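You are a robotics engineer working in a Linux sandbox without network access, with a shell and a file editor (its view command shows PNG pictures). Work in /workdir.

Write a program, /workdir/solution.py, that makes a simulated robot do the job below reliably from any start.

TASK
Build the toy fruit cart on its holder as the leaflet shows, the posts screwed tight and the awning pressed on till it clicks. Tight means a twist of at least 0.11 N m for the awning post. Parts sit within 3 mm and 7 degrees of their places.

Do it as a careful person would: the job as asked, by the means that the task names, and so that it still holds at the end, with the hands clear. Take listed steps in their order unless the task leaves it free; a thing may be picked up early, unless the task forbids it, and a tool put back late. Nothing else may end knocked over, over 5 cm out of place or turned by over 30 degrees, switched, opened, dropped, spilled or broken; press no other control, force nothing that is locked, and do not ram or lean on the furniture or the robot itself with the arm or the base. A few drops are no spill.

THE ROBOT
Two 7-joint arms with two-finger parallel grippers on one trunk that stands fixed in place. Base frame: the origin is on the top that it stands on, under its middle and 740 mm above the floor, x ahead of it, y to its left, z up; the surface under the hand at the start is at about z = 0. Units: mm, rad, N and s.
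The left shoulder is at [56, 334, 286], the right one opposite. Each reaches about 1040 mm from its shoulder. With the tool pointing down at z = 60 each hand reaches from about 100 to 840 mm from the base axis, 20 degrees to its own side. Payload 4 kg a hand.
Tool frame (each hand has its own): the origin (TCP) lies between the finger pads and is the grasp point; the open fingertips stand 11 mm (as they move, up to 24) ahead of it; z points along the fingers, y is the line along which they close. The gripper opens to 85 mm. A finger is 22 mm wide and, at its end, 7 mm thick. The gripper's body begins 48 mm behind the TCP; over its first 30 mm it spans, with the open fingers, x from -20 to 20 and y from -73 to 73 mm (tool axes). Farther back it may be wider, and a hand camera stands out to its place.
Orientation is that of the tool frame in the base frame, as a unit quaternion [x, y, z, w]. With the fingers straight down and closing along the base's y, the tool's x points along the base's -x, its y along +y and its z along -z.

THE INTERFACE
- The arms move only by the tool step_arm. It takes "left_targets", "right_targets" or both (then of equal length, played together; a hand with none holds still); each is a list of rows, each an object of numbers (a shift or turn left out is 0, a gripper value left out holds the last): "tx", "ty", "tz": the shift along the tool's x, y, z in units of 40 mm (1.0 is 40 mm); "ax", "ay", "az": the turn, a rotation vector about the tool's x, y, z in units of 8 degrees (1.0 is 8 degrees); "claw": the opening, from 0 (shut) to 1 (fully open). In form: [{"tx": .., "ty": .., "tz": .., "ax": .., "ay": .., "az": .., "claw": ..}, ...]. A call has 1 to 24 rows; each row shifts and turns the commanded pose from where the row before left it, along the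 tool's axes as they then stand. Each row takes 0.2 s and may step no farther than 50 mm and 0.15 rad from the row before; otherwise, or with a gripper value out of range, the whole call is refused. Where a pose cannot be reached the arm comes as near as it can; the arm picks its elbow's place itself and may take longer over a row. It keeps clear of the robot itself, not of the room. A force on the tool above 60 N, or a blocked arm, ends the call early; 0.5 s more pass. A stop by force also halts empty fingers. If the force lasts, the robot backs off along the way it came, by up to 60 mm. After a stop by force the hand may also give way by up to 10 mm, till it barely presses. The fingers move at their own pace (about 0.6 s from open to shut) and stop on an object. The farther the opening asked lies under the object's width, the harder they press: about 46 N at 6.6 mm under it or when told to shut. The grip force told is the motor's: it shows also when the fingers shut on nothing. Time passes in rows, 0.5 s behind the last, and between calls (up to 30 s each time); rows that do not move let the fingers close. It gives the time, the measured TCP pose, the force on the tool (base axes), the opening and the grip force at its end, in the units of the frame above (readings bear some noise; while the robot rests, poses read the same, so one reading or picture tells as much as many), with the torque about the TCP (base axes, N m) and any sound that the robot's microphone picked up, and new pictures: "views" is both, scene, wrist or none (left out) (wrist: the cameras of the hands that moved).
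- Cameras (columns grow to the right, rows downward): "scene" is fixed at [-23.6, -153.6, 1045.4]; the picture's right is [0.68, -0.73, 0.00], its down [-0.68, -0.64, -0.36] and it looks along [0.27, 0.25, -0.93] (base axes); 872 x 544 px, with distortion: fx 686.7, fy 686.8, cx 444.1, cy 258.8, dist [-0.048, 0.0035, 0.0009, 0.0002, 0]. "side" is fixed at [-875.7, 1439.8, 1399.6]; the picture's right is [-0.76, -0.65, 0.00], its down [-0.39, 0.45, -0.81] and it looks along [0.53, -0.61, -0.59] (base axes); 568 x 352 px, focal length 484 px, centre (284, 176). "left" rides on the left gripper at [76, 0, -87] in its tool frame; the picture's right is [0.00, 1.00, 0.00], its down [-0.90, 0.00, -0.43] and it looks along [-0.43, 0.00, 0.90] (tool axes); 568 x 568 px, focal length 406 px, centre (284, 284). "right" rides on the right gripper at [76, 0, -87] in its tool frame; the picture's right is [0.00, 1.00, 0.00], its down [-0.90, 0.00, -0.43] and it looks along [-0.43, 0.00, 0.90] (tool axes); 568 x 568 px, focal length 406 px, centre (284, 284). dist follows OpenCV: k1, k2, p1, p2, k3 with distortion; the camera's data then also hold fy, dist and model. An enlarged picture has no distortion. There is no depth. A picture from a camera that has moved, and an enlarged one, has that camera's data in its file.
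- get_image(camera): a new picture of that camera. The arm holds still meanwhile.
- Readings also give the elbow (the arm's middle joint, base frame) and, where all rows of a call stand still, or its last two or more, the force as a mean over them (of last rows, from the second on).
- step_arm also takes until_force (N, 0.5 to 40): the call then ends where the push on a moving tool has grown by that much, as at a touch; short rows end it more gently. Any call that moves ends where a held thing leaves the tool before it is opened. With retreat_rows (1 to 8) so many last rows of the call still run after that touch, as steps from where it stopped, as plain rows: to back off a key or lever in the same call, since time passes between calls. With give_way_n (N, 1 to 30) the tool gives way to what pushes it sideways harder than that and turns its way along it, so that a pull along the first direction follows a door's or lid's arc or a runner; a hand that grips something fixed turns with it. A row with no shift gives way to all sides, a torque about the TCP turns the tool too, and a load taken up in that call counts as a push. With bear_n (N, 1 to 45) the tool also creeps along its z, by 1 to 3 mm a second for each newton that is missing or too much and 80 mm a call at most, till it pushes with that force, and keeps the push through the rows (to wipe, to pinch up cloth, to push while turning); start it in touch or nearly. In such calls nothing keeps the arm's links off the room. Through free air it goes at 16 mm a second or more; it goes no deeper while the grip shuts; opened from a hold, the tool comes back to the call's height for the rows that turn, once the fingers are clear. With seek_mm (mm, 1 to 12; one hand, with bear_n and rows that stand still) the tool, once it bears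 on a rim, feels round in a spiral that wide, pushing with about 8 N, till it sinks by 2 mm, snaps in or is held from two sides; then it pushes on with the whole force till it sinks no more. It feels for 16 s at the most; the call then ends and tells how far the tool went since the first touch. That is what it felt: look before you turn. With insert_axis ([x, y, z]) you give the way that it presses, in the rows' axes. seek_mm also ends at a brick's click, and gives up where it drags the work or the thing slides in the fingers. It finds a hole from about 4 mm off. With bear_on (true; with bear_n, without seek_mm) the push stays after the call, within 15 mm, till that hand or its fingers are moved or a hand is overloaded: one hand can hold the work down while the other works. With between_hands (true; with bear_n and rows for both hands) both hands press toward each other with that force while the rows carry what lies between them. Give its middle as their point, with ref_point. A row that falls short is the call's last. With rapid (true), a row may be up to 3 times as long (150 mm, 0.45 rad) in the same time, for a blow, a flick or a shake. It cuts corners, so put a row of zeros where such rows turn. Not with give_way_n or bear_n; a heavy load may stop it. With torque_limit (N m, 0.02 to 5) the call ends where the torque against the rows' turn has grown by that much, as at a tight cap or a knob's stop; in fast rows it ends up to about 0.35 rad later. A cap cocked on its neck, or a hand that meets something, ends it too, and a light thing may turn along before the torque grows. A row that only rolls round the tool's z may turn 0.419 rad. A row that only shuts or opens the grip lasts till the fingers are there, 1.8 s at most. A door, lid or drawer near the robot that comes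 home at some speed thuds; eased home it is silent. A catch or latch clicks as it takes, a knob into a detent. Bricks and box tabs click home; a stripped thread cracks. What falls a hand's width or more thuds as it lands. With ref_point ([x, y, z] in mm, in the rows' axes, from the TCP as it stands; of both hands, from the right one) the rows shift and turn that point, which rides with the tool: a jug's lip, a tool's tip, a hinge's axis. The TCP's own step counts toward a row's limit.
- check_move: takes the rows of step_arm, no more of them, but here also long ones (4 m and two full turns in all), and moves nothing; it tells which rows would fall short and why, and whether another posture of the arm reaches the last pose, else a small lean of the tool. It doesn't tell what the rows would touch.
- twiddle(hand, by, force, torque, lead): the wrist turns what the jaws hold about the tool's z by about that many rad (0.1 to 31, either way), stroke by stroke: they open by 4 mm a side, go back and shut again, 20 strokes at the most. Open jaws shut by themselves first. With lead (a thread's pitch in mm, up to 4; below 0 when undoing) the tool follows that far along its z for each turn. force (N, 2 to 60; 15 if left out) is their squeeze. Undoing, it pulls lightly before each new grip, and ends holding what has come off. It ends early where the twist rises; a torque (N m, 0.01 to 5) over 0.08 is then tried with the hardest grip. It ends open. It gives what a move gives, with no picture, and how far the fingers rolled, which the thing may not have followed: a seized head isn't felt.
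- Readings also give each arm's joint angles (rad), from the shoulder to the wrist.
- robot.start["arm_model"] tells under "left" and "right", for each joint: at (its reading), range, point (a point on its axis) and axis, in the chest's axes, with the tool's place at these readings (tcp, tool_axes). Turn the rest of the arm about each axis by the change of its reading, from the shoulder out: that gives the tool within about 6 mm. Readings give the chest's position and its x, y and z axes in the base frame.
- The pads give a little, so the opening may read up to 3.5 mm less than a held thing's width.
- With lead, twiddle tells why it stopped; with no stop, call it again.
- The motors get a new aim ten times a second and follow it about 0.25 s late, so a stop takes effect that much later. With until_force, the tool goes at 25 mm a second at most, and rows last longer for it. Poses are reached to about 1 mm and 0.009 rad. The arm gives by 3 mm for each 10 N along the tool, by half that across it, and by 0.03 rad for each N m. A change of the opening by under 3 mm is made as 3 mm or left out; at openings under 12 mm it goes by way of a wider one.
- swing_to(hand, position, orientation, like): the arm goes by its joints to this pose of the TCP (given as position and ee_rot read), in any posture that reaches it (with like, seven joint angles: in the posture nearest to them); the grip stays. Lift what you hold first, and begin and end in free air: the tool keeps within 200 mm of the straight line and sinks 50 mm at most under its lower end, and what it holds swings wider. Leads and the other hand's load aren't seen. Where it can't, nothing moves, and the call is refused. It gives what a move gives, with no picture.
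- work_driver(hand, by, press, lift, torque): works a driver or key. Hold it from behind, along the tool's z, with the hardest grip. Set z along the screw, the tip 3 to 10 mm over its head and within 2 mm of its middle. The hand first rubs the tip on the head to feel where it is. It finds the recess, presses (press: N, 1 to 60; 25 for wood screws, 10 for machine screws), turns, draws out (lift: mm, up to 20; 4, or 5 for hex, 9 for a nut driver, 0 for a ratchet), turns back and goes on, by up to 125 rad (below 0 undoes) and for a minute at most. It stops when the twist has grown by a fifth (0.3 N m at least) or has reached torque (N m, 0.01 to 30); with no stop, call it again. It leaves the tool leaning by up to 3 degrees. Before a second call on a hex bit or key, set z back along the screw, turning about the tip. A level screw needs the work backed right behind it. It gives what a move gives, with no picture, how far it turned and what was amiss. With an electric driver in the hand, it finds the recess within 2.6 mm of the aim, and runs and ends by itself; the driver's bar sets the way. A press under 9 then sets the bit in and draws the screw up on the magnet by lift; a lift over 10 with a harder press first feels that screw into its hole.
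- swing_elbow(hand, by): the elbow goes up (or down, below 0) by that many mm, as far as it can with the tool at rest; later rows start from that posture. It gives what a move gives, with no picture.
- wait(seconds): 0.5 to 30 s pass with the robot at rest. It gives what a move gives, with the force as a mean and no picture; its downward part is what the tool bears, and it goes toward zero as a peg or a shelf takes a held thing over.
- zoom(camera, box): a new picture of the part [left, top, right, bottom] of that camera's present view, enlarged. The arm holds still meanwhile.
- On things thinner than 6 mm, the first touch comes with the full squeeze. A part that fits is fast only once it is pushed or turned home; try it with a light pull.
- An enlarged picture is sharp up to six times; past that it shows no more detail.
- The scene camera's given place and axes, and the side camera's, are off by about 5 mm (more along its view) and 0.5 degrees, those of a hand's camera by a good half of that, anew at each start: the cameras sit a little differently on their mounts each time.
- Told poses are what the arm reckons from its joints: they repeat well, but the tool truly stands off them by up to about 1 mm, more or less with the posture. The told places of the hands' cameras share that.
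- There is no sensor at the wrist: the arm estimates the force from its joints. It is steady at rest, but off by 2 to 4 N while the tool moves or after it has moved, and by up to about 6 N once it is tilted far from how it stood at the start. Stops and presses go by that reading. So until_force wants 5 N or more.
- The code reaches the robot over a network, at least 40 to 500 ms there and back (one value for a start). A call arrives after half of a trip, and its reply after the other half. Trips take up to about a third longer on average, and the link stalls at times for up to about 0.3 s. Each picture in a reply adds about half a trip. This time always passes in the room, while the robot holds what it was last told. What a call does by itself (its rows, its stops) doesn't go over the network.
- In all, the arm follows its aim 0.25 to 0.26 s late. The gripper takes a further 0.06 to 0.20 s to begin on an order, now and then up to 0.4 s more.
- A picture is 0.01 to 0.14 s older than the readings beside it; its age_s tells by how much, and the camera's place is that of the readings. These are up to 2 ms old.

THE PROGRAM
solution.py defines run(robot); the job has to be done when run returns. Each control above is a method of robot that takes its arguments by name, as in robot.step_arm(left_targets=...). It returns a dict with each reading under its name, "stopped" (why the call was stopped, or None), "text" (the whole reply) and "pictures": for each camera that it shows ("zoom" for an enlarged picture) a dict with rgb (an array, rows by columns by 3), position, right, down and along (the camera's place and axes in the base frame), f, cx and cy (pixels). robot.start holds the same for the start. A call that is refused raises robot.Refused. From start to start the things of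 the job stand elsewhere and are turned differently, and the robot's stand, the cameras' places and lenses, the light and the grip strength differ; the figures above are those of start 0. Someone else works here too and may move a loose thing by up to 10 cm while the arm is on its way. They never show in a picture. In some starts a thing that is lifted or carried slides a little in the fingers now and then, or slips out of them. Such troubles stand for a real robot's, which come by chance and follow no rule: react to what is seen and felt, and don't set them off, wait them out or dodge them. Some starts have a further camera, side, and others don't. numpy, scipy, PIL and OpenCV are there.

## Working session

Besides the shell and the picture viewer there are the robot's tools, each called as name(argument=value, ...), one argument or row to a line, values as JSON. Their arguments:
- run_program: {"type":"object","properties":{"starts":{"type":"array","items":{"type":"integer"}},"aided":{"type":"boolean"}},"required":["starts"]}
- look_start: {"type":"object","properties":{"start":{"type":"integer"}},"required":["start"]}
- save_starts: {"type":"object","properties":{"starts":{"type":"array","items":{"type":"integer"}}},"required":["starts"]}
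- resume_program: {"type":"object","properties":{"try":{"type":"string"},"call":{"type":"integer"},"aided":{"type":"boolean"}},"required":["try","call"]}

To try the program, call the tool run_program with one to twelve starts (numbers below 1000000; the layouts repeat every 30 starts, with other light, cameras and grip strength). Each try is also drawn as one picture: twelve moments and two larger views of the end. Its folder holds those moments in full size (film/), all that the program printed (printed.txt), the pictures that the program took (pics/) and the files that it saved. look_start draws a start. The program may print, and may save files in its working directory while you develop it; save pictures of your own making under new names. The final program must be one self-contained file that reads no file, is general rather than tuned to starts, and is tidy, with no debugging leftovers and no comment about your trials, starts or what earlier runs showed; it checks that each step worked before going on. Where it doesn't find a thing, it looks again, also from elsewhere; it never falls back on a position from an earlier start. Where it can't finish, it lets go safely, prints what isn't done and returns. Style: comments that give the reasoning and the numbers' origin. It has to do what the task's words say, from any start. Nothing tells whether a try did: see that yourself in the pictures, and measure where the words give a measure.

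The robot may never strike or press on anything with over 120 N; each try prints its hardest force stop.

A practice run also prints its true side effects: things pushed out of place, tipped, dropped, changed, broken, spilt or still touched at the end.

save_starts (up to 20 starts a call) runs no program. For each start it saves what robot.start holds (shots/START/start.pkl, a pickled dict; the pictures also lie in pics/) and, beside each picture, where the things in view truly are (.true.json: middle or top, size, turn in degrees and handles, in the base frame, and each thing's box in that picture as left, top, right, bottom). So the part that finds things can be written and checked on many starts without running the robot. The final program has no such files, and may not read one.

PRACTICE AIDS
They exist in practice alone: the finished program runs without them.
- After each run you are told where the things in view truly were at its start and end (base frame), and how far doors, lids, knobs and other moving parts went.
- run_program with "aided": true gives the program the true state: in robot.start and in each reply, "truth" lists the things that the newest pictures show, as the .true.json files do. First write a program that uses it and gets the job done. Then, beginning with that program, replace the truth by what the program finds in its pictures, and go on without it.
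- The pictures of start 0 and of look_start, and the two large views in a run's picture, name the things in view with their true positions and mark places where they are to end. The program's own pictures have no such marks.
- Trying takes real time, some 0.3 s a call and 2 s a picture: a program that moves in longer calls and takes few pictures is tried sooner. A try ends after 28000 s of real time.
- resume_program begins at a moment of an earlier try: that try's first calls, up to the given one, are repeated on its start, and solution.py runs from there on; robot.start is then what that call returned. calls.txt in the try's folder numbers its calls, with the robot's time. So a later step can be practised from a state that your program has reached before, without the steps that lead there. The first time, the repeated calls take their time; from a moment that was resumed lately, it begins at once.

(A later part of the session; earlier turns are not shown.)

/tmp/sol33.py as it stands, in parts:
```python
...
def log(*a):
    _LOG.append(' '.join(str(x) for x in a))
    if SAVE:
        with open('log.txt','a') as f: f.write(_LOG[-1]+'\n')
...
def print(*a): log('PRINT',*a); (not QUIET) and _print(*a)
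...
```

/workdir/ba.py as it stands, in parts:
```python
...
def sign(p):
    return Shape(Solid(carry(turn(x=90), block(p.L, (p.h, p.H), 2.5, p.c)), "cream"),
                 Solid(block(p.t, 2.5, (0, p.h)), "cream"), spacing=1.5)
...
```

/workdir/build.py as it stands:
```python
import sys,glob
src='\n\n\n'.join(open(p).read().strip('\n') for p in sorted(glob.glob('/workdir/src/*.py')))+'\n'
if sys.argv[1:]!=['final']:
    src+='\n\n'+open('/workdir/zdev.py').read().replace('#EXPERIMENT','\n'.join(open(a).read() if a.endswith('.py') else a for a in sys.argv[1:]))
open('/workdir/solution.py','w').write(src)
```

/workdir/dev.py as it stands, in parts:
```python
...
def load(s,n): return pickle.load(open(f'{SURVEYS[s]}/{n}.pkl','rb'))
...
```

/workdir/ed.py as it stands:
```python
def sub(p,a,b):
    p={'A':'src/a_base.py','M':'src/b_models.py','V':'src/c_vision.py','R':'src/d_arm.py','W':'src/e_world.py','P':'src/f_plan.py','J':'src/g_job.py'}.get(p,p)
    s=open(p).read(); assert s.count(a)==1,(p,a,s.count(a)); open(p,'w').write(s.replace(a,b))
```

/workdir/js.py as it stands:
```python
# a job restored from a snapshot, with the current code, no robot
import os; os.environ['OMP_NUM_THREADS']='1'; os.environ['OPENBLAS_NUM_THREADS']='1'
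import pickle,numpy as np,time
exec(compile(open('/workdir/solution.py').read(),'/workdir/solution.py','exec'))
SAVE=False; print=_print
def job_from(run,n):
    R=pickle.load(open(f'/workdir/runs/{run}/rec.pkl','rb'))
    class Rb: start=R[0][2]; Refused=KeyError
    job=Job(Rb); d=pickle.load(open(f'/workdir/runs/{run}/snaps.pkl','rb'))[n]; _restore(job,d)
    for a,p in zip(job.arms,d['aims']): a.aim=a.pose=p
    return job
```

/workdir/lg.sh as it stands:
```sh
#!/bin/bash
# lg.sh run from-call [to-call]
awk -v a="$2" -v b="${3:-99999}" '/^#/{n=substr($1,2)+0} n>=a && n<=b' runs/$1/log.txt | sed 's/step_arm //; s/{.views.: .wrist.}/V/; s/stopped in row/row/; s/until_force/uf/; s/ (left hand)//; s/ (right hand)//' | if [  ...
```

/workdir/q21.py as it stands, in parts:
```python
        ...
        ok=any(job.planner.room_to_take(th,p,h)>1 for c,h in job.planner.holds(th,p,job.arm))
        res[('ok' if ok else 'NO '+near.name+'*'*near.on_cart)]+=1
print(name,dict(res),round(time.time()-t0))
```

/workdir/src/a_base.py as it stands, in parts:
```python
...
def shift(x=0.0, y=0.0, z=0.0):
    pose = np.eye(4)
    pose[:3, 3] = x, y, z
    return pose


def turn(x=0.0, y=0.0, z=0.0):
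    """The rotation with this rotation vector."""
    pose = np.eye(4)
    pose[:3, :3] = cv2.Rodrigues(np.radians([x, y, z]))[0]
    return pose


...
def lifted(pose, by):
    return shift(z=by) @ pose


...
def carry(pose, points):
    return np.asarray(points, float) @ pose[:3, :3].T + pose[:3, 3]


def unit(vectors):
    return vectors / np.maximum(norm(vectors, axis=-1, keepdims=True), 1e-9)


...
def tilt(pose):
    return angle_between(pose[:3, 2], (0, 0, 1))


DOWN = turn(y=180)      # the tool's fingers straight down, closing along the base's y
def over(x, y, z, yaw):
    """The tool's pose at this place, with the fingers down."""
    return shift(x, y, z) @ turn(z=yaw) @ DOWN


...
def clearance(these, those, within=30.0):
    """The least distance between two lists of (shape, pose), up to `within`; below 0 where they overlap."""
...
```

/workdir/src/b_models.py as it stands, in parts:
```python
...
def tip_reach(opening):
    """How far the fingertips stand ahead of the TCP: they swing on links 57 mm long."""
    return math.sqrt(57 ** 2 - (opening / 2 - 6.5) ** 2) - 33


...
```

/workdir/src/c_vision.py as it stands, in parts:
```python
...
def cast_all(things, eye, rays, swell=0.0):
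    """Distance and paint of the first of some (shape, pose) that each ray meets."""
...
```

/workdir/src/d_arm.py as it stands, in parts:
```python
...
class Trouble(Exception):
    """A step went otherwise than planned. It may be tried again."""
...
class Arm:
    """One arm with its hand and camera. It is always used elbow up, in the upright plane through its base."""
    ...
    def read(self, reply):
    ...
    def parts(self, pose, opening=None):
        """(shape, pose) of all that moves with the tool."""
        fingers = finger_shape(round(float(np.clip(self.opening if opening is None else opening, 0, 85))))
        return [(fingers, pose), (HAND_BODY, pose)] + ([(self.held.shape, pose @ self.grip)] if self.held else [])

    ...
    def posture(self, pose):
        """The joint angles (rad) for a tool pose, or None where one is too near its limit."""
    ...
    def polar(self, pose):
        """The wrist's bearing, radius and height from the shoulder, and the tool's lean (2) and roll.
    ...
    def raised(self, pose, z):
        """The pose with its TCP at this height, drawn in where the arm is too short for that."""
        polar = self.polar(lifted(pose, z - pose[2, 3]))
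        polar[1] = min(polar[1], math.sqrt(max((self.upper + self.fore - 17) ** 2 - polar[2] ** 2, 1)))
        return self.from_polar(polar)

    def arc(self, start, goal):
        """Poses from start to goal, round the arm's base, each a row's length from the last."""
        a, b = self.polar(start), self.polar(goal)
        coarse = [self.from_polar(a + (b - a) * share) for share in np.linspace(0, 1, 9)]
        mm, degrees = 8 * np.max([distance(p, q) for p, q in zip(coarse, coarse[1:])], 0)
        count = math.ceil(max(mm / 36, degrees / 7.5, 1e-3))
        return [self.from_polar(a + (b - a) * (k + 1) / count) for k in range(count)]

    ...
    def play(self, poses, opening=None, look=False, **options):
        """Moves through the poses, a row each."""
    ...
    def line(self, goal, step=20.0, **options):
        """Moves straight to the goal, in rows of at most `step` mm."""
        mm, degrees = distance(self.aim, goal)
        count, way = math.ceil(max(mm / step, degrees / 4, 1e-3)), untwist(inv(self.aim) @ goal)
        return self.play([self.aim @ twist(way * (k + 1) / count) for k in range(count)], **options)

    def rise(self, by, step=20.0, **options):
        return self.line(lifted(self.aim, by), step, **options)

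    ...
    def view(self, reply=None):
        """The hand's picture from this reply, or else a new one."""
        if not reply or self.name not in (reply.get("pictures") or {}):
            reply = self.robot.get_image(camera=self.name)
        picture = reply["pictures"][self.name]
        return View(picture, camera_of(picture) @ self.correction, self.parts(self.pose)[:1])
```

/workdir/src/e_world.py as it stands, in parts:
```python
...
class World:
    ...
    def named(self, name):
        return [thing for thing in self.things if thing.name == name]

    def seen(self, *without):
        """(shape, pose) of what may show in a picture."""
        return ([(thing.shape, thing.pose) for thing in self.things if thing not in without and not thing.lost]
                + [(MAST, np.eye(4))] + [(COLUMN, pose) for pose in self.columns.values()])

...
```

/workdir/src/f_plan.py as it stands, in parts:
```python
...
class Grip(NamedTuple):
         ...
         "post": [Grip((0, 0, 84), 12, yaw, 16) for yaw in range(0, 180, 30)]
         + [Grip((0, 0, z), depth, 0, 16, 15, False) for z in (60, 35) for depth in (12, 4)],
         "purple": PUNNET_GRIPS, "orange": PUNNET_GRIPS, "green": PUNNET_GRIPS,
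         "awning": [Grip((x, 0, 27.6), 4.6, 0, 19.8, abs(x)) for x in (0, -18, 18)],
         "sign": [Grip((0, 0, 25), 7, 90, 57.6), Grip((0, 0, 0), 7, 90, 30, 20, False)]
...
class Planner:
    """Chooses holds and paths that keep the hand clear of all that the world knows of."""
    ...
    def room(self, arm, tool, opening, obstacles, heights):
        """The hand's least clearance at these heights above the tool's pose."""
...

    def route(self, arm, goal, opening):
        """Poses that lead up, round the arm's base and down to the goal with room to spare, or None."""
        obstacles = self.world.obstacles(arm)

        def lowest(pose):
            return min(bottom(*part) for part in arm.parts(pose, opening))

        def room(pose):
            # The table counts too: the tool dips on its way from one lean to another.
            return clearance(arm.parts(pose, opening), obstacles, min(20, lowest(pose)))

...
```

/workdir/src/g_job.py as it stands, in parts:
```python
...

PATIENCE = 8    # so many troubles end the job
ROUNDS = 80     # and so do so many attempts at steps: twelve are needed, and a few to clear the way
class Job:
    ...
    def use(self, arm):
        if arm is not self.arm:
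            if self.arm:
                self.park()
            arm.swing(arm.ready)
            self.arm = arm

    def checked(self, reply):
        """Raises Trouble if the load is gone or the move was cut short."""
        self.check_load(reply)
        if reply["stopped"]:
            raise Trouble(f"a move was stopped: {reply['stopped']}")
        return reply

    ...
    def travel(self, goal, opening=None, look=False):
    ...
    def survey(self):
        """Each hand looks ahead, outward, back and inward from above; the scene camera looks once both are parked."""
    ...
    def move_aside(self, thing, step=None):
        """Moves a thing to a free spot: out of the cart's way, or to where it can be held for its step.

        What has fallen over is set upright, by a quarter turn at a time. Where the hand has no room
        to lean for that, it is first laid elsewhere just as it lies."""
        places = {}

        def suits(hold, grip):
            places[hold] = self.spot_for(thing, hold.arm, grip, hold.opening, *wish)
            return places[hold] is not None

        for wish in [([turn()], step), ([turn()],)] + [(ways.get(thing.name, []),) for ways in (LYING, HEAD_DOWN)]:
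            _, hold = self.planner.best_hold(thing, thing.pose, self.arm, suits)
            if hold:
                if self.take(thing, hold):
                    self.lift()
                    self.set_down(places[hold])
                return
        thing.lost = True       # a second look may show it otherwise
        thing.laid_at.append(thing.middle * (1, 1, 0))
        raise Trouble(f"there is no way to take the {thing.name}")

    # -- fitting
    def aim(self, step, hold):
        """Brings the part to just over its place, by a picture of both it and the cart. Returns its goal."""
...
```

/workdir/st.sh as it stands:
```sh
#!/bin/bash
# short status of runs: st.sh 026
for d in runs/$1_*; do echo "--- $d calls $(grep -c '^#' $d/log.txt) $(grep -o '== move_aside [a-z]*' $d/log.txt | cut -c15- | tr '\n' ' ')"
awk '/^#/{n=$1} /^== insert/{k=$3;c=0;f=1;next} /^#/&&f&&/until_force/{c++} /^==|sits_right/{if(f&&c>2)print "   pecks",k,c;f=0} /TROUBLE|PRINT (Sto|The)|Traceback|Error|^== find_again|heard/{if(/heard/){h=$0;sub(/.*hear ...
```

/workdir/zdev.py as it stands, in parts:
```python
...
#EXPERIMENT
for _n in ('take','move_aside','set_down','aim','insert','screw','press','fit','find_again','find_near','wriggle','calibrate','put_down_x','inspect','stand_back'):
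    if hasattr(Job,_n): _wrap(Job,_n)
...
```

```bash
cd /workdir && python3 - <<'E'
from ed import sub
sub('P','''         + [Grip((0, 0, z), depth, 0, 16, 15, False) for z in (60, 35) for depth in (12, 4)],
''','''         + [Grip((0, 0, z), depth, 0, 16, 15, False) for z in (60, 35) for depth in (12, 4)]
         + [Grip((0, 0, 8), 6, 0, 21.6, 40, False)],
''')
sub('P','''    def route(self, arm, goal, opening):''','''    def drag(self, thing):
        """(arm, tool pose, move) with which the shut fingers, set on a thing, draw it into the open; or None."""
        others = self.world.seen(thing) + self.world.walls

        def gap(move):
            return clearance([(thing.shape, move @ thing.pose)], others, 60)

        now = gap(shift())
        ways = [way for way in (carry(turn(z=bearing), (1, 0, 0)) for bearing in range(0, 360, 20))
                if gap(shift(*70 * way)) > now + 10 and all(gap(shift(*mm * way)) > now - 1 for mm in (5, 15, 30, 50))]
        moves = sorted((shift(*70 * way) for way in ways), key=gap, reverse=True)[:5]
        # Spots on its upper side, from the middle outward: drawn from there it turns least.
        eye = thing.middle + (0, 0, 1e4)
        rays = unit(np.array(sorted(product(range(-40, 41, 8), range(-40, 41, 8), [-1e4]), key=norm)))
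        far = cast_all([(thing.shape, thing.pose)], eye, rays, -2)[0]
        spots = eye + (rays * (far[:, None] - 2))[np.isfinite(far)]
        for lean, spot, yaw, arm in product((0, 20, -20, 40, -40), spots if moves else (), range(0, 360, 30), self.arms):
            tool = over(*spot, yaw) @ turn(y=lean) @ shift(11 * np.sign(lean), 0, -tip_reach(0))
            obstacles = self.world.obstacles(arm, thing)
            if self.room(arm, tool, 0, obstacles, (0, 12, 25)) > 3:
                for move in moves:
                    if all(self.room(arm, pose, 0, obstacles, (0, 25)) > 3 for pose in arm.arc(tool, move @ tool)):
                        return arm, tool, move
        return None

    def route(self, arm, goal, opening):''')
sub('J','''        thing.lost = True       # a second look may show it otherwise
        thing.laid_at.append(thing.middle * (1, 1, 0))
        raise Trouble(f"there is no way to take the {thing.name}")
''','''        try:
            self.draw_out(thing)
        finally:
            thing.lost = True       # a second look may show it otherwise
            thing.laid_at.append(thing.middle * (1, 1, 0))
        raise Trouble(f"there was no room to take the {thing.name}")

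    def draw_out(self, thing):
        """Slides a thing that is hemmed in along the table: the fingertips' rubber holds better than the table does."""
        plan = self.planner.drag(thing)
        if plan:
            arm, tool, move = plan
            self.use(arm)
            self.travel(lifted(tool, 25), 0)
            arm.line(lifted(tool, -6), 2, until_force=6)
            self.checked(arm.line(move @ lifted(arm.aim, -1), 5))       # the arm's give makes 3 N of that millimetre
            thing.pose = move @ thing.pose
            arm.rise(25, 5)
''')
sub('J','PATIENCE = 8    #','PATIENCE = 12   #')
E
sed -i "s/'wriggle','calibrate'/'wriggle','draw_out','calibrate'/" zdev.py
python3 build.py && sed -i "s/        res\[('ok' if ok else 'NO '+near.name+'\*'\*near.on_cart)\]+=1/        d=None if ok else job.planner.drag(th)\n        res[('ok' if ok else 'drag%.0f'%tilt(d[1]@DOWN) if d else 'NO '+near.name+'*'*near.on_cart)]+=1/" q21.py && (timeout 280 python3 q21.py post 6 & timeout 280 python3 q21.py sign 11; wait); timeout 200 python3 q21.py orange 8 up
```

```text
post {'ok': 44, 'drag0': 4} 17
sign {'ok': 29, 'NO holder': 2, 'drag40': 6, 'drag20': 9, 'NO wheels*': 1, 'drag0': 1} 129
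orange {'ok': 44, 'drag0': 4} 9/workdir/solution.py:1425: RuntimeWarning: invalid value encountered in multiply
  spots = eye + (rays * (far[:, None] - 2))[np.isfinite(far)]
/workdir/solution.py:1425: RuntimeWarning: invalid value encountered in multiply
  spots = eye + (rays * (far[:, None] - 2))[np.isfinite(far)]
/workdir/solution.py:1425: RuntimeWarning: invalid value encountered in multiply
  spots = eye + (rays * (far[:, None] - 2))[np.isfinite(far)]
```

```bash
cd /workdir && python3 - <<'E'
from ed import sub
sub('P','''        spots = eye + (rays * (far[:, None] - 2))[np.isfinite(far)]
        for lean, spot, yaw, arm in product((0, 20, -20, 40, -40), spots if moves else (), range(0, 360, 30), self.arms):
''','''        spots = [eye + ray * (length - 2) for ray, length in zip(rays, far) if moves and length < np.inf]
        for lean, spot, yaw, arm in product((0, 20, -20, 40, -40), spots, range(0, 360, 30), self.arms):
''')
E
python3 build.py 'GRIPS["post"].pop()'; awk '/^#/{n=$1} /^== fit/{print n,$0}' runs/048_start306/log.txt | tail -4
```

```text
#163 == fit 5
#188 == fit 6
#192 == fit 6
#196 == fit 6
```

resume_program(
  try="048_start306",
  call=188,
)

```text
start 306: the program ran to its end; ended at 754 s after 21 calls; force stops 0; side effects: none; picture: runs/049_start306/film.png
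truly, at the start (base frame, mm): cart chassis middle [306.0, 215.0, 21.0], turned -89.0 degrees; wheel set middle [436.0, 379.0, 25.0], turned 63.0 degrees; wheel set middle [76.0, 169.0, 25.0], turned -92.0 degrees; pull handle middle [95.0, -3.0, 8.0], turned 104.0 degrees; cart deck middle [437.0, -134.0, 5.0], turned -92.0 degrees; purple fruit punnet middle [178.0, -172.0, 15.0], turned 36.0 degrees; orange fruit punnet middle [216.0, -323.0, 15.0], turned 170.0 degrees; green fruit punnet middle [514.0, -245.0, 15.0], turned -97.0 degrees; fruit sign middle [450.0, 34.0, 25.0], turned -77.0 degrees; awning post middle [366.0, -264.0, 55.0], turned -65.0 degrees; awning post middle [357.0, -401.0, 55.0], turned -115.0 degrees; striped awning middle [589.0, -362.0, 18.0], turned -160.0 degrees; leaflet middle [612.0, 72.0, 133.0], turned -90.0 degrees; sign rest middle [450.0, 34.0, 7.0], turned -77.0 degrees; wheel rest middle [437.0, 237.0, 15.0], turned -66.0 degrees
truly, at the end (base frame, mm): cart chassis middle [345.0, -70.0, 37.0], turned -90.0 degrees; wheel set middle [346.0, -20.0, 30.0], turned -91.0 degrees; wheel set middle [346.0, -120.0, 30.0], turned 90.0 degrees; pull handle middle [347.0, 43.0, 28.0], turned -91.0 degrees; cart deck middle [346.0, -70.0, 42.0], turned 89.0 degrees; purple fruit punnet middle [178.0, -172.0, 15.0], turned 36.0 degrees; orange fruit punnet middle [216.0, -323.0, 15.0], turned 170.0 degrees; green fruit punnet middle [514.0, -245.0, 15.0], turned -97.0 degrees; fruit sign middle [450.0, 34.0, 25.0], turned -77.0 degrees; awning post middle [346.0, 10.0, 97.0], turned -145.0 degrees; awning post middle [497.0, -277.0, 10.0], turned -122.0 degrees; striped awning middle [589.0, -362.0, 18.0], turned -160.0 degrees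; sign rest middle [450.0, 34.0, 7.0], turned -77.0 degrees; leaflet middle [612.0, 72.0, 133.0], turned -90.0 degrees
EXC RuntimeError('dev stop, thrice the same')
```

```bash
cd /workdir && W=170 ./lg.sh 049_start306 0 9 | grep -v "anyhow\|flat\|listcomp" | head -24
```

```text
SNAP (np.float64(0.9758263755428648), ('048_start306', 188))
== fit 6
== move_aside post[449.7 -251.3 11.8 y-29.3 t87.8] post
== draw_out post[449.7 -251.3 11.8 y-29.3 t87.8]
#1 right n24  t=665 [476.4 -197.6 206.5 y90.1 t0.0] w0.0 F[2.  1.3 0.3]   cpu5
#2 right n14  t=668 [490.2 -277.7 64.8 y30.3 t0.2] w0.0 F[ 2.6  0.4 -0.5]  
#3 right n16 {'uf': 6} t=672 [491.3 -277.8 41.6 y30.3 t0.2] w0.0 F[1.8 1.3 0.1] row 15: TOUCH 
#4 right n15  t=676 [421.0 -277.1 39.8 y30.3 t0.0] w0.0 F[ 2.7  0.1 -0.8]  
#5 right n5  t=678 [420.6 -276.8 65.2 y30.3 t0.0] w0.0 F[ 0.9 -0.5 -1.8]  
!! TROUBLE there was no room to take the post
PRINT Trouble: there was no room to take the post
== find_again post[379.7 -251.3 11.8 y-29.3 t87.8]
== find_near post[379.7 -251.3 11.8 y-29.3 t87.8] 
#6 right n13 V t=681 [407.3 -325.3 229.6 y60.5 t0.0] w84.8 F[ 2.   0.4 -0.4]  
#7 right n20 V t=686 [478.7 -270.2 230.1 y-171.7 t0.2] w84.8 F[-0.5 -0.5  0.3]  
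#8 right n19 V t=691 [395.0 -236.6 229.7 y-44.4 t0.3] w84.8 F[ 0.4 -0.3 -0.3]  
== inspect
== fit 6
== move_aside post[450.3 -250.4 11.9 y-29.3 t87.9] post
== draw_out post[450.3 -250.4 11.9 y-29.3 t87.9]
#9 right n24  t=704 [490.3 -277.5 229.7 y150.0 t0.1] w0.0 F[ 0.5  0.  -0.5]   cpu8
```

```bash
cd /workdir && python3 - <<'E'
from ed import sub
sub('J','''            self.checked(arm.line(move @ lifted(arm.aim, -1), 5))       # the arm's give makes 3 N of that millimetre
''','''            downward = (-arm.aim[2, :3]).tolist()
            arm.play([arm.aim] * 4, bear_n=10, insert_axis=downward)
            arm.aim = arm.pose
            self.checked(arm.line(move @ arm.aim, 4, bear_n=10, insert_axis=downward))
            arm.aim = arm.pose
''')
E
python3 build.py 'GRIPS["post"].pop()'
```

```text
(no output)
```

resume_program(
  try="048_start306",
  call=188,
)

```text
start 306: the program ran to its end; ended at 1255 s after 173 calls; force stops 0; side effects: none; picture: runs/050_start306/film.png
truly, at the start (base frame, mm): cart chassis middle [306.0, 215.0, 21.0], turned -89.0 degrees; wheel set middle [436.0, 379.0, 25.0], turned 63.0 degrees; wheel set middle [76.0, 169.0, 25.0], turned -92.0 degrees; pull handle middle [95.0, -3.0, 8.0], turned 104.0 degrees; cart deck middle [437.0, -134.0, 5.0], turned -92.0 degrees; purple fruit punnet middle [178.0, -172.0, 15.0], turned 36.0 degrees; orange fruit punnet middle [216.0, -323.0, 15.0], turned 170.0 degrees; green fruit punnet middle [514.0, -245.0, 15.0], turned -97.0 degrees; fruit sign middle [450.0, 34.0, 25.0], turned -77.0 degrees; awning post middle [366.0, -264.0, 55.0], turned -65.0 degrees; awning post middle [357.0, -401.0, 55.0], turned -115.0 degrees; striped awning middle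 [589.0, -362.0, 18.0], turned -160.0 degrees; leaflet middle [612.0, 72.0, 133.0], turned -90.0 degrees; sign rest middle [450.0, 34.0, 7.0], turned -77.0 degrees; wheel rest middle [437.0, 237.0, 15.0], turned -66.0 degrees
truly, at the end (base frame, mm): cart chassis middle [345.0, -70.0, 37.0], turned -90.0 degrees; wheel set middle [346.0, -20.0, 30.0], turned -90.0 degrees; wheel set middle [346.0, -120.0, 30.0], turned 90.0 degrees; pull handle middle [344.0, 43.0, 28.0], turned -90.0 degrees; cart deck middle [345.0, -70.0, 42.0], turned 90.0 degrees; purple fruit punnet middle [345.0, -26.0, 57.0], turned 90.0 degrees; orange fruit punnet middle [346.0, -70.0, 57.0], turned 90.0 degrees; green fruit punnet middle [345.0, -114.0, 57.0], turned -90.0 degrees; fruit sign middle [345.0, -70.0, 170.0], turned -90.0 degrees; awning post middle [345.0, 10.0, 97.0], turned -145.0 degrees; awning post middle [345.0, -150.0, 97.0], turned -135.0 degrees; striped awning middle [345.0, -70.0, 145.0], turned 90.0 degrees
```

```bash
cd /workdir; ./st.sh 050 14; W=170 ./lg.sh 050_start306 0 14 | grep -v "anyhow\|flat\|listcomp" | head -26
```

```text
--- runs/050_start306 calls 173 post post post 
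   #6 !! TROUBLE there was no room to take the post
   #6 == find_again post[379.7 -251.3 11.8 y-29.3 t87.8]
   #129 heard: thud cpu2 
   #129 !! TROUBLE the awning slipped out of the fingers
   #129 == find_again awning[571.7 -282.2 250.0 y76.8 t0.0]
   #150 heard: snap 22
SNAP (np.float64(0.0), ('049_start306', 188))
== fit 6
== move_aside post[449.7 -251.3 11.8 y-29.3 t87.8] post
== draw_out post[449.7 -251.3 11.8 y-29.3 t87.8]
#1 right n24  t=665 [476.2 -197.3 205.6 y90.3 t0.1] w0.0 F[2.1 0.9 0.2]   cpu6
#2 right n14  t=668 [490.7 -277.5 65.1 y30.3 t0.0] w0.0 F[ 1.9  0.1 -1. ]  
#3 right n16 {'uf': 6} t=672 [489.5 -278.1 41.6 y30.2 t0.0] w0.0 F[1.8 1.4 0.4] row 15: TOUCH 
#4 right n4 {'bear_n': 10, 'insert_axis': [2.465190328815662e-32, 6.638680518302802e-31, 1.0]} t=674 [490.2 -276.7 41.4 y30.3 t0.3] w0.0 F[-1.   2.7 11. ]  
#5 right n18 {'bear_n': 10, 'insert_axis': [2.465190328815662e-32, 6.638680518302802e-31, 1.0]} t=678 [424.7 -278.7 23.8 y30.3 t0.8] w0.0 F[ 8.1 -0.9 10.1]  
#6 right n5  t=680 [418.6 -277.8 43.0 y30.3 t0.3] w0.0 F[ 0.5 -0.5 -0.9]  
!! TROUBLE there was no room to take the post
PRINT Trouble: there was no room to take the post
== find_again post[379.7 -251.3 11.8 y-29.3 t87.8]
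== find_near post[379.7 -251.3 11.8 y-29.3 t87.8] 
#7 right n14 V t=684 [408.8 -326.4 230.7 y60.7 t0.2] w84.8 F[ 1.6  0.5 -1.5]  
#8 right n21 V t=689 [478.9 -271.1 229.9 y-172.2 t0.2] w84.8 F[-0.3 -0.2 -0.1]  
#9 right n20 V t=694 [395.6 -236.9 229.9 y-44.4 t0.0] w85.2 F[ 2.1  0.2 -1.5]  
== inspect
== fit 6
== move_aside post[437.5 -242.3 12.5 y-30.0 t87.5] post
== take post[437.5 -242.3 12.5 y-30.0 t87.5] right lean0 pitch93 flip0 ((0, 0, 35), 12, 0, 16) o30
#10 right n24  t=713 [467.4 -258.8 230.1 y149.8 t0.3] w30.4 F[ 0.8  1.2 -0.7]   cpu13
#11 right n7 V t=715 [466.9 -259.9 72.9 y149.8 t0.3] w30.4 F[ 1.5 -0.4 -1. ]  
   sight post [437.9 -242.6 12.7 y-33.4 t88.1] d[ 0.43 -0.22  0.82 -0.24 -0.63  0.03] share 0.99 score 102.84 fit10
#12 right n1  t=716 [468.1 -259.5 59.6 y149.9 t0.2] w30.4 F[ 1.6 -0.6 -0.1]  
#13 right n9 {'uf': 10} t=718 [468.6 -259.4 23.5 y149.9 t0.6] w30.4 F[ 1.3  0.  -0.5]  
```

```bash
cd /workdir && cat > x3.py <<'E'
_N=[0]; _ma=Job.move_aside; _room=Planner.room
def _room2(self,arm,tool,opening,obstacles,heights):
    if opening==0 and abs(tilt(tool@DOWN)-(40,20,0)[min(_N[0],2)])>3: return -np.inf
    return _room(self,arm,tool,opening,obstacles,heights)
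Planner.room=_room2
def _ma2(self,thing,step=None):
    if _N[0]<3:
        self.draw_out(thing); thing.lost=True; _N[0]+=1; return
    raise RuntimeError('enough')
Job.move_aside=_ma2
E
python3 build.py x3.py; awk '/^#/{n=$1} /^== fit 11/{print n,$0}' runs/046_start249/log.txt | head -3
```

```text
#300 == fit 11
#309 == fit 11
#310 == fit 11
```

resume_program(
  try="046_start249",
  call=309,
)

```text
start 249: the program ran to its end; ended at 1155 s after 33 calls; force stops 0; side effects: none; picture: runs/051_start249/film.png
truly, at the start (base frame, mm): cart chassis middle [327.0, 304.0, 21.0], turned 98.0 degrees; wheel set middle [198.0, 121.0, 25.0], turned 33.0 degrees; wheel set middle [64.0, 124.0, 25.0], turned 104.0 degrees; pull handle middle [219.0, 297.0, 8.0], turned 171.0 degrees; cart deck middle [455.0, 19.0, 5.0], turned -94.0 degrees; purple fruit punnet middle [183.0, -334.0, 15.0], turned -116.0 degrees; orange fruit punnet middle [237.0, -32.0, 15.0], turned -33.0 degrees; green fruit punnet middle [131.0, -80.0, 15.0], turned 56.0 degrees; fruit sign middle [450.0, 169.0, 25.0], turned -76.0 degrees; awning post middle [378.0, -251.0, 55.0], turned -106.0 degrees; awning post middle [341.0, -302.0, 55.0], turned -51.0 degrees; striped awning middle [592.0, -212.0, 18.0], turned 111.0 degrees; wheel rest middle [425.0, 330.0, 15.0], turned -90.0 degrees; taped carton middle [650.0, 520.0, 55.0], turned -88.0 degrees; leaflet middle [619.0, 170.0, 133.0], turned -90.0 degrees; sign rest middle [450.0, 169.0, 7.0], turned -76.0 degrees
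truly, at the end (base frame, mm): cart chassis middle [345.0, 30.0, 37.0], turned -90.0 degrees; wheel set middle [346.0, 81.0, 30.0], turned -90.0 degrees; wheel set middle [345.0, -20.0, 30.0], turned 91.0 degrees; pull handle middle [344.0, 143.0, 28.0], turned -89.0 degrees; cart deck middle [345.0, 30.0, 42.0], turned -90.0 degrees; purple fruit punnet middle [344.0, 74.0, 57.0], turned -90.0 degrees; orange fruit punnet middle [345.0, 30.0, 57.0], turned -90.0 degrees; green fruit punnet middle [345.0, -14.0, 57.0], turned -90.0 degrees; fruit sign middle [302.0, 274.0, 3.0], turned 163.0 degrees; awning post middle [345.0, -50.0, 97.0], turned 37.0 degrees; awning post middle [345.0, 110.0, 97.0], turned -140.0 degrees; striped awning middle [345.0, 30.0, 145.0], turned -90.0 degrees; wheel rest middle [425.0, 331.0, 15.0], turned -90.0 degrees; sign rest middle [450.0, 169.0, 7.0], turned -76.0 degrees; leaflet middle [619.0, 170.0, 133.0], turned -90.0 degrees
EXC RuntimeError('enough')
```

```bash
cd /workdir && W=200 ./lg.sh 051_start249 0 40 | grep "draw_out\|bear_n\|TOUCH\|TROUBLE\|leant" | sed 's/.insert_axis.: \[[^]]*\]//' | head -24
```

```text
== draw_out sign[428.9 250.3 2.1 y162.9 t86.0]
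#8 left n16 {'uf': 6} t=1052 [426.2 237.0 30.2 y60.2 t40.0] w0.0 F[ 0.2 -1.7  0.9] row 16: TOUCH 
#9 left n4 {'bear_n': 10, } t=1053 [426.2 237.1 30.0 y60.1 t40.1] w0.0 F[-1.1 -1.2 10. ]  
#10 left n18 {'bear_n': 10, } t=1057 [357.3 236.3 29.9 y59.9 t40.0] w0.0 F[ 2.6 -3.1  9.2]  
== draw_out sign[360.8 249.1 3.3 y162.6 t89.5]
#22 right n17 {'uf': 6} t=1104 [352.7 230.8 31.0 y-0.1 t20.0] w0.0 F[1.1 2.7 2. ] row 17: TOUCH 
#23 right n4 {'bear_n': 10, } t=1106 [353.0 231.1 30.9 y-0.1 t20.0] w0.0 F[ 0.   2.1 10. ]  
#24 right n18 {'bear_n': 10, } t=1110 [302.6 275.9 30.8 y-0.4 t19.7] w0.0 F[ 0.9 -0.3  7.8]  
== draw_out sign[307.2 294.2 2.5 y-17.1 t89.7]
```

```bash
cd /workdir && python3 - <<'E'
from ed import sub
sub('J','''            downward = (-arm.aim[2, :3]).tolist()
            arm.play([arm.aim] * 4, bear_n=10, insert_axis=downward)
            arm.aim = arm.pose
            self.checked(arm.line(move @ arm.aim, 4, bear_n=10, insert_axis=downward))
            arm.aim = arm.pose
''','''            downward = {"bear_n": 10, "insert_axis": (-arm.aim[2, :3]).tolist()}
            arm.play([arm.aim] * 4, **downward)
            self.checked(arm.line(move @ arm.aim, 4, **downward))
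''')
sub('J','''            reply = arm.play([arm.aim] * 6, bear_n=force)
            arm.aim = arm.pose
            return any(sound in (reply.get("heard") or "") for sound in ("snap", "click"))
''','''            heard = arm.play([arm.aim] * 6, bear_n=force).get("heard") or ""
            return "snap" in heard or "click" in heard
''')
sub('R','missed = reply["stopped"] or distance','missed = reply["stopped"] or "bear_n" in options or distance')
sub('J','''"""Slides a thing that is hemmed in along the table: the fingertips' rubber holds better than the table does."""''','''"""Slides a thing that is hemmed in along the table: the fingertips grip it better than the table does."""''')
E
W=165 ./lg.sh 048_start305 80 87 | head -16; echo; awk '/^#/{n=$1} /^== (fit|aim|insert|take|move_aside|set_down)/{print n,substr($0,1,110)}' runs/048_start303/log.txt | tail -22 | head -14
```

```text
#80 swing_to right n0  t=262 [488.1 -238.9 790.7 y-167.9 t59.9] w13.7 F[-0.2  1.2  0.3]  
#81 swing_to left n0  t=266 [320.1 190.0 379.9 y90.3 t0.3] w19.4 F[ 0.  -0.5  0.3]  
#82 left n21 V t=271 [492.2 407.9 98.0 y68.5 t0.4] w24.8 F[0.6 0.5 0.1]  
   sight wheels [459.4 424.1 25.0 y68.5 t0.4] d[ 0.86  2.18  0.1   0.12  0.33 -0.28] share 0.85 score 198.00 fit24
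#83 left n1  t=273 [492.6 410.9 86.2 y68.5 t0.1] w24.8 F[-1.8 -0.2  5.6]  
#84 left n7 {'uf': 10} t=274 [492.5 410.6 85.2 y68.5 t0.2] w24.8 F[-1.6 -1.6  2.2] row 3: TOUCH 
#85 left n3  t=276 [494.0 410.2 127.0 y68.5 t0.2] w24.8 F[-0.2  0.5 -0.9]  
!! TROUBLE the fingers met something on their way to the wheels
PRINT Trouble: the fingers met something on their way to the wheels
== inspect
#86 left n24  t=282 [358.4 -19.1 137.4 y-179.9 t0.5] w85.3 F[ 0.  -0.6  0. ]  
#87 left n1 V t=284 [358.8 -18.8 137.0 y-179.9 t0.5] w85.3 F[-0.8 -0.1 -0.7]  

#214 == aim purple right lean0 pitch0 flip0 ((0, 0, 12.5), 0, 0, 44) o58
#218 == insert purple  
#223 == fit 8
#223 == take orange[189.5 -236.6 0.0 y32.2 t0.0] left lean0 pitch0 flip180 ((0, 0, 12.5), 0, 0, 44) o58
#232 == aim orange left lean0 pitch0 flip180 ((0, 0, 12.5), 0, 0, 44) o58
#237 == insert orange  
#243 == fit 9
#243 == move_aside green[264.7 -366.5 -0.0 y11.9 t0.0] green
#243 == take green[264.7 -366.5 -0.0 y11.9 t0.0] right lean-16 pitch0 flip180 ((0, 0, 12.5), 0, 0, 44) o58
#251 == set_down 
#256 == fit 9
#256 == take green[269.2 -359.9 0.1 y-45.6 t0.2] left lean-8 pitch0 flip0 ((0, 0, 12.5), 0, 0, 44) o58
#265 == aim green left lean-8 pitch0 flip0 ((0, 0, 12.5), 0, 0, 44) o58
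#271 == insert green  
```

```bash
cd /workdir && for d in runs/048_*; do echo -n "${d: -3}: "; grep "^stock" $d/log.txt | tail -1 | sed 's/leaflet\(\[[^]]*\]\).*\(carton\[[^]]*\]\).*/L\1 \2/; s/awning.*//' | cut -c7-130; done; ls runs/048_start305/pics | head -12; W=150 ./lg.sh 048_start303 265 300 | cut -c1-150 | head -60
```

```text
300: [ -60. -510.] [730. 700.] L[616.3 215.9 0.0 y-91.4 t0.0] carton[651.2 572.3 -0.0 y91.4 t0.0]
301: [-110. -610.] [680. 600.] leaflet[568.7 119.3 0.0 y-90.0 t0.0] 
302: [ -60. -560.] [740. 660.] L[617.1 127.0 0.0 y-88.9 t0.0] carton[660.9 520.3 0.0 y92.2 t0.0]
303: [ -70. -670.] [740. 560.] L[619.8 35.4 0.0 y-91.8 t0.0] carton[655.6 418.9 0.0 y91.7 t0.0]
304: [ -60. -550.] [740. 670.] L[617.6 175.6 -0.0 y-90.9 t0.0] carton[653.5 540.1 0.0 y92.5 t0.0]
305: [-100. -600.] [680. 600.] leaflet[568.7 121.2 -0.0 y-90.1 t0.0] 
306: [ -60. -660.] [730. 550.] L[614.6 72.1 -0.0 y-89.6 t0.0] carton[651.3 420.9 -0.0 y91.8 t0.0]
307: [ -60. -560.] [730. 650.] leaflet[614.2 155.2 0.0 y-88.7 t0.0] 
308: [-100. -600.] [690. 610.] L[568.3 108.4 -0.0 y-89.3 t0.0] carton[613.3 474.2 -0.0 y91.4 t0.0]
309: [ -50. -560.] [740. 650.] L[620.9 154.7 -0.0 y-89.6 t0.0] carton[658.1 501.6 -0.0 y90.6 t0.0]
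310: [-110. -500.] [680. 700.] L[564.9 212.3 -0.0 y-91.1 t0.0] carton[586.7 571.8 -0.0 y91.2 t0.0]
311: [ -70. -560.] [730. 660.] L[620.1 160.7 -0.0 y-89.6 t0.0] carton[652.7 526.4 0.0 y91.9 t0.0]
000_left.json
000_left.png
000_right.json
000_right.png
000_scene.json
000_scene.png
000_side.json
000_side.png
004_left.json
004_left.png
005_left.json
005_left.png
#265 left n5  t=889 [267.4 -357.5 54.3 y-46.1 t8.2] w43.9 F[-0.8 -0.8  0. ]  
== aim green left lean-8 pitch0 flip0 ((0, 0, 12.5), 0, 0, 44) o58
#266 left n24  t=896 [263.9 -221.1 390.4 y49.2 t7.2] w43.9 F[-2.6 -2.7  0. ]  
#267 left n24  t=901 [285.7 -132.3 391.4 y-135.0 t7.7] w43.9 F[-1.3 -4.4  0.6]  
#268 left n17 V t=905 [289.2 -110.6 103.7 y-90.9 t8.1] w43.9 F[-1.2 -1.3  0.6]  
   see_load green [289.5 -112.7 68.0 y-91.3 t0.2] d[0.18 0.43 0.03 0.02 0.17 0.62] share 0.93 score 139.88 fit135
   swung green [289.5 -112.6 68.0 y-91.2 t0.4] d[ 0.    0.4   0.09 -0.14  0.55  0.53] share 0.94 score 140.37 fit136
   see_cart guide [345.6 -70.9 16.3 y-90.5 t0.2] d[ 0.24 -0.74  0.31 -0.06  0.24 -0.1 ] share 0.86 score 73.40 fit137
#269 left n5  t=907 [344.9 -112.3 103.3 y-89.9 t8.2] w43.9 F[-1.6 -1.3 -0.2]  
#270 left n4 V t=909 [344.6 -113.6 90.2 y-89.9 t8.1] w43.9 F[-0.7 -0.4  0.6]  
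   see_load green [345.1 -115.7 54.4 y-90.6 t0.1] d[-0.    0.18  0.09 -0.1  -0.06  0.29] share 0.86 score 111.00 fit138
   swung green [345.1 -116.0 54.2 y-90.5 t0.2] d[-0.15  0.14  0.39 -0.11 -0.18  0.25] share 0.87 score 113.84 fit139
#271 left n2  t=910 [345.5 -113.0 86.5 y-89.9 t8.2] w43.9 F[-0.9 -2.2  1.2]  
== insert green  
#272 left n6 {'uf': 6} t=912 [345.2 -113.8 83.1 y-90.0 t8.6] w43.9 F[ 0.  -1.5  4.8] row 6: TOUCH 
#273 left n4 {'uf': 6} t=914 [345.5 -114.2 82.8 y-89.6 t8.6] w43.9 F[-0.1 -2.4  3.7] row 4: TOUCH 
#274 left n2  t=915 [344.7 -112.8 84.1 y-89.7 t7.9] w43.9 F[-2.4 -2.1 -0.1]  
#275 left n2  t=916 [345.9 -112.5 85.9 y-89.8 t8.1] w43.9 F[-0.8 -1.8  0.3]  
#276 left n6 {'uf': 6} t=917 [346.1 -112.6 83.4 y-89.8 t8.1] w43.9 F[-1.5  0.3  2.6] row 4: TOUCH 
#277 left n4 {'uf': 6} t=918 [346.3 -112.9 83.3 y-89.8 t7.9] w43.9 F[-0.6  0.5  2. ] row 4: TOUCH 
#278 left n2  t=920 [345.9 -112.8 85.7 y-89.6 t8.5] w43.9 F[-0.8 -1.6 -0.6]  
#279 left n1  t=920 [343.7 -112.5 86.6 y-90.1 t8.4] w43.9 F[-0.8 -2.3  0.7]  
#280 left n6 {'uf': 6} t=922 [344.2 -112.9 83.5 y-90.1 t8.5] w43.9 F[-2.7 -2.1  0.4] row 5: TOUCH 
#281 left n4 {'uf': 6} t=923 [344.3 -113.0 83.6 y-89.7 t8.1] w43.9 F[-1.4 -2.9  1.7] row 4: TOUCH 
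#282 left n2  t=924 [343.9 -112.4 85.8 y-89.6 t8.0] w43.9 F[-1.3 -2.2 -0.6]  
#283 left n1  t=925 [344.9 -112.4 86.6 y-89.6 t8.0] w43.9 F[-1.  -1.  -1.1]  
#284 left n6 {'uf': 6} t=926 [344.8 -113.3 83.4 y-89.7 t8.0] w43.9 F[ 0.  -1.1  0.7] row 4: TOUCH 
#285 left n4 {'uf': 6} t=928 [344.6 -113.8 83.2 y-90.0 t8.5] w43.9 F[ 1.4 -0.5  1.6] row 4: TOUCH 
#286 left n2  t=929 [344.8 -112.9 84.1 y-90.1 t8.3] w43.9 F[ 1.  -3.7  0.4]  
#287 left n1  t=930 [345.0 -111.1 85.3 y-89.6 t8.4] w43.9 F[-1.6 -1.9 -0.4]  
#288 left n6 {'uf': 6} t=932 [345.2 -111.8 78.7 y-89.6 t8.4] w43.9 F[-1.3 -1.6  1.4] row 6: TOUCH 
#289 get_image left n0 {'camera': 'left'}
   see_load green [345.3 -114.3 43.0 y-90.1 t0.5] d[-0.18 -0.22 -0.04 -0.11 -0.14 -0.21] share 0.96 score 105.51 fit140
   swung green [345.3 -114.5 42.9 y-90.1 t0.7] d[-0.17 -0.23  0.07 -0.06 -0.36 -0.21] share 0.97 score 105.38 fit141
#290 left n1  t=933 [345.2 -111.7 78.6 y-89.6 t8.4] w47.6 F[-1.1 -1.6  0.6]  
#291 left n2  t=934 [345.3 -111.7 86.4 y-89.6 t8.4] w47.6 F[-0.1 -1.7 -1.8]  
#292 left n4 V t=936 [344.8 -112.0 123.2 y-89.6 t8.4] w47.6 F[-2.  -1.2 -1.8]  
   sits_right green [345.5 -114.7 42.1 y-90.1 t0.5] d[ 0.11  0.26 -0.28 -0.32 -0.58  0.41] share 0.93 score 157.77 fit142
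== inspect
#293 left n19 V t=940 [449.3 -71.7 226.5 y179.2 t0.4] w85.1 F[-0.7 -0.4  0.3]  
#294 left n24  t=946 [258.8 -74.1 227.7 y14.4 t0.2] w85.1 F[-0.1 -2.5 -1.4]  
#295 left n4 V t=947 [243.3 -70.3 227.9 y-0.5 t0.2] w85.1 F[-0.3 -1.4  0.9]  
   see_cart guide [345.4 -69.6 16.8 y-90.5 t0.3] d[-0.09  0.47  0.78  0.01 -0.26 -0.13] share 0.67 score 194.74 fit143
   sits_right purple [345.8 -25.9 43.2 y-90.3 t0.3] d[ 0.27 -0.31  0.42  0.13  0.55  0.18] share 0.64 score 213.92 fit144
   sits_right orange [345.7 -69.9 42.9 y-90.4 t0.7] d[ 0.36 -0.13  0.16 -0.49 -0.19  0.16] share 0.59 score 182.75 fit145
   sits_right green [345.0 -113.8 43.2 y-90.1 t0.4] d[ 0.09 -0.07  0.4  -0.37  0.02  0.43] share 0.67 score 213.69 fit146
== fit 10
== take awning[596.5 -383.1 0.0 y167.0 t0.0] right lean0 pitch0 flip0 ((0, 0, 27.6), 4.6, 0, 19.8) o33.8
#296 left n24  t=953 [322.1 176.8 379.9 y128.2 t0.3] w85.1 F[-1.4 -3.9  1.4]  
#297 left n2  t=954 [320.4 189.5 380.3 y135.2 t0.2] w85.1 F[-1.1 -3.4 -0.3]  
#298 swing_to left n0  t=957 [488.3 239.0 790.6 y168.1 t59.9] w85.1 F[-1.5 -2.3  1. ]  
#299 swing_to right n0  t=961 [319.9 -190.1 380.3 y-90.0 t0.2] w53.6 F[1.7 0.7 0.2]  
#300 right n24  t=967 [596.6 -382.4 82.6 y166.9 t0.2] w33.6 F[0.1 1.  0.3]  
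```

```bash
cd /workdir && python3 build.py && cat > q22.py <<'E'
exec(open('js.py').read())
run='048_start303'; job=job_from(run,256); R=pickle.load(open(f'runs/{run}/rec.pkl','rb'))
arm=job.arms[0]; th=job.world.named('green')[0]
arm.read(R[265][2]); arm.aim=arm.pose; arm.held=th; arm.grip=inv(lifted(arm.pose,-18))@th.pose; arm.read(R[265][2]); start=arm.pose
a2=Arm(type('x',(),dict(start=R[0][2])),'left'); a2.read(R[268][2]); end=a2.pose
obs=job.world.obstacles(arm); names=[t.name for t in job.world.things if t is not th]+['mast','col','col','guard','guard','parked','w','w','w']
for z in (104,130,160,200,240,300,360,390):
    c=[start,arm.raised(start,z),arm.raised(end,z),end]; legs=[arm.arc(a,b) for a,b in zip(c,c[1:])]
    out=[min((round(clearance(arm.parts(p,44),[o],20)),n) for p in leg for o,n in zip(obs,names)) for leg in legs]
    print(z,out,[int(arm.posture(p) is not None) for p in legs[1]][:14], arm.polar(c[1]))
E
timeout 200 python3 q22.py; python3 - <<'E'
import glob,re
hs=[]
for p in sorted(glob.glob('/workdir/runs/048_*/log.txt')):
    cur=None
    for l in open(p):
        if l.startswith('== aim') or l.startswith('== set_down'): cur=[p[-11:-8],l.split()[2] if 'aim' in l else 'aside',0]; hs.append(cur)
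        elif l.startswith('==') or 'see_load' in l: cur=None
        elif cur and l.startswith('#'):
            m=re.search(r't=\d+ \[\S+ \S+ (\S+)',l)
            if m: cur[2]=max(cur[2],float(m[1]))
print([h for h in hs if h[2]>225])
E
```

```text
104 [(15, 'guard'), (-12, 'post'), (11, 'wheels')] [1, 1, 1, 1, 1, 1, 1, 1, 1, 1, 1, 1, 1, 1] [-74.83 678.85 124.67   3.8   -7.22  28.69]
130 [(15, 'guard'), (-3, 'post'), (11, 'wheels')] [1, 1, 1, 1, 1, 1, 1, 1, 1, 1, 1, 1, 1, 1] [-74.83 678.85 150.67   3.8   -7.22  28.69]
160 [(15, 'guard'), (8, 'post'), (11, 'wheels')] [1, 1, 1, 1, 1, 1, 1, 1, 1, 1, 1, 1, 1, 1] [-74.83 678.85 180.67   3.8   -7.22  28.69]
200 [(15, 'guard'), (14, 'guard'), (11, 'wheels')] [1, 1, 1, 1, 1, 1, 1, 1, 1, 1, 1, 1, 1, 1] [-74.83 678.85 220.67   3.8   -7.22  28.69]
240 [(13, 'guard'), (17, 'guard'), (11, 'wheels')] [1, 1, 1, 1, 1, 1, 1, 1, 1, 1, 1, 1, 1, 1] [-74.83 669.26 260.67   3.8   -7.22  28.69]
300 [(14, 'guard'), (20, 'awning'), (11, 'wheels')] [1, 1, 1, 1, 1, 1, 1, 1, 1, 1, 1, 1, 1, 1] [-74.83 642.68 320.67   3.8   -7.22  28.69]
360 [(15, 'guard'), (20, 'awning'), (11, 'wheels')] [1, 1, 1, 1, 1, 1, 1, 1, 1, 1, 1, 1, 1, 1] [-74.83 609.06 380.67   3.8   -7.22  28.69]
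390 [(15, 'guard'), (20, 'awning'), (11, 'wheels')] [1, 1, 1, 1, 1, 1, 1, 1, 1, 1, 1, 1, 1, 1] [-74.83 589.25 410.67   3.8   -7.22  28.69]
[['300', 'wheels', 293.2], ['302', 'awning', 311.7], ['303', 'orange', 419.3], ['303', 'green', 391.4], ['303', 'awning', 342.8], ['304', 'awning', 297.4], ['305', 'post', 226.6], ['305', 'awning', 356.9], ['307', 'awning', 296.4], ['308', 'post', 225.6], ['308', 'awning', 296.4], ['309', 'awning', 327.7], ['310', 'awning', 296.9], ['311', 'awning', 268.6]]
```

```bash
cd /workdir && python3 - <<'E'
from PIL import Image
import glob
fs=sorted(glob.glob('runs/048_start305/pics/*_left.png'))[1:5]+sorted(glob.glob('runs/048_start305/pics/*_scene.png'))[1:2]
print(fs)
ims=[Image.open(f).convert('RGB') for f in fs]; ims=[i.resize((int(i.width*340/i.height),340)) for i in ims]
W=Image.new('RGB',(1020,680))
for i,(x,y) in zip(ims,((0,0),(340,0),(680,0),(0,340),(340,340))): W.paste(i,(x,y))
W.save('v/c305.png')
E
```

```text
['runs/048_start305/pics/004_left.png', 'runs/048_start305/pics/005_left.png', 'runs/048_start305/pics/007_left.png', 'runs/048_start305/pics/008_left.png', 'runs/048_start305/pics/025_scene.png']
```

View /workdir/v/c305.png

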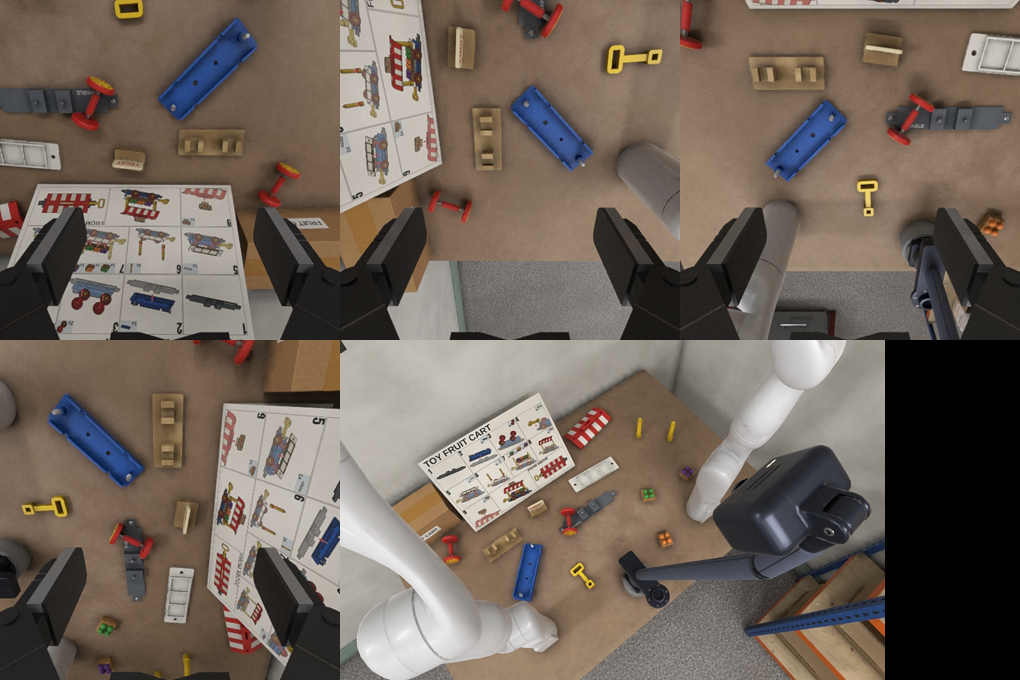

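```bash
cd /workdir && python3 - <<'E'
from ed import sub
sub('J','''        """Each hand looks ahead, outward, back and inward from above; the scene camera looks once both are parked."""''',
'''        """Each hand looks ahead, at its far corner, outward, back and inward; then the scene camera has a free view."""''')
sub('J','((290, 200, 0), (330, 200, 90),','((290, 200, 0), (420, 300, 40), (330, 200, 90),')
E
cat > x4.py <<'E'
def _b(self): self.survey(); raise RuntimeError('survey only')
Job.build=_b
E
python3 build.py x4.py; awk 'length>120{print FILENAME":"FNR": "length}' src/*.py
```

```text
(no output)
```

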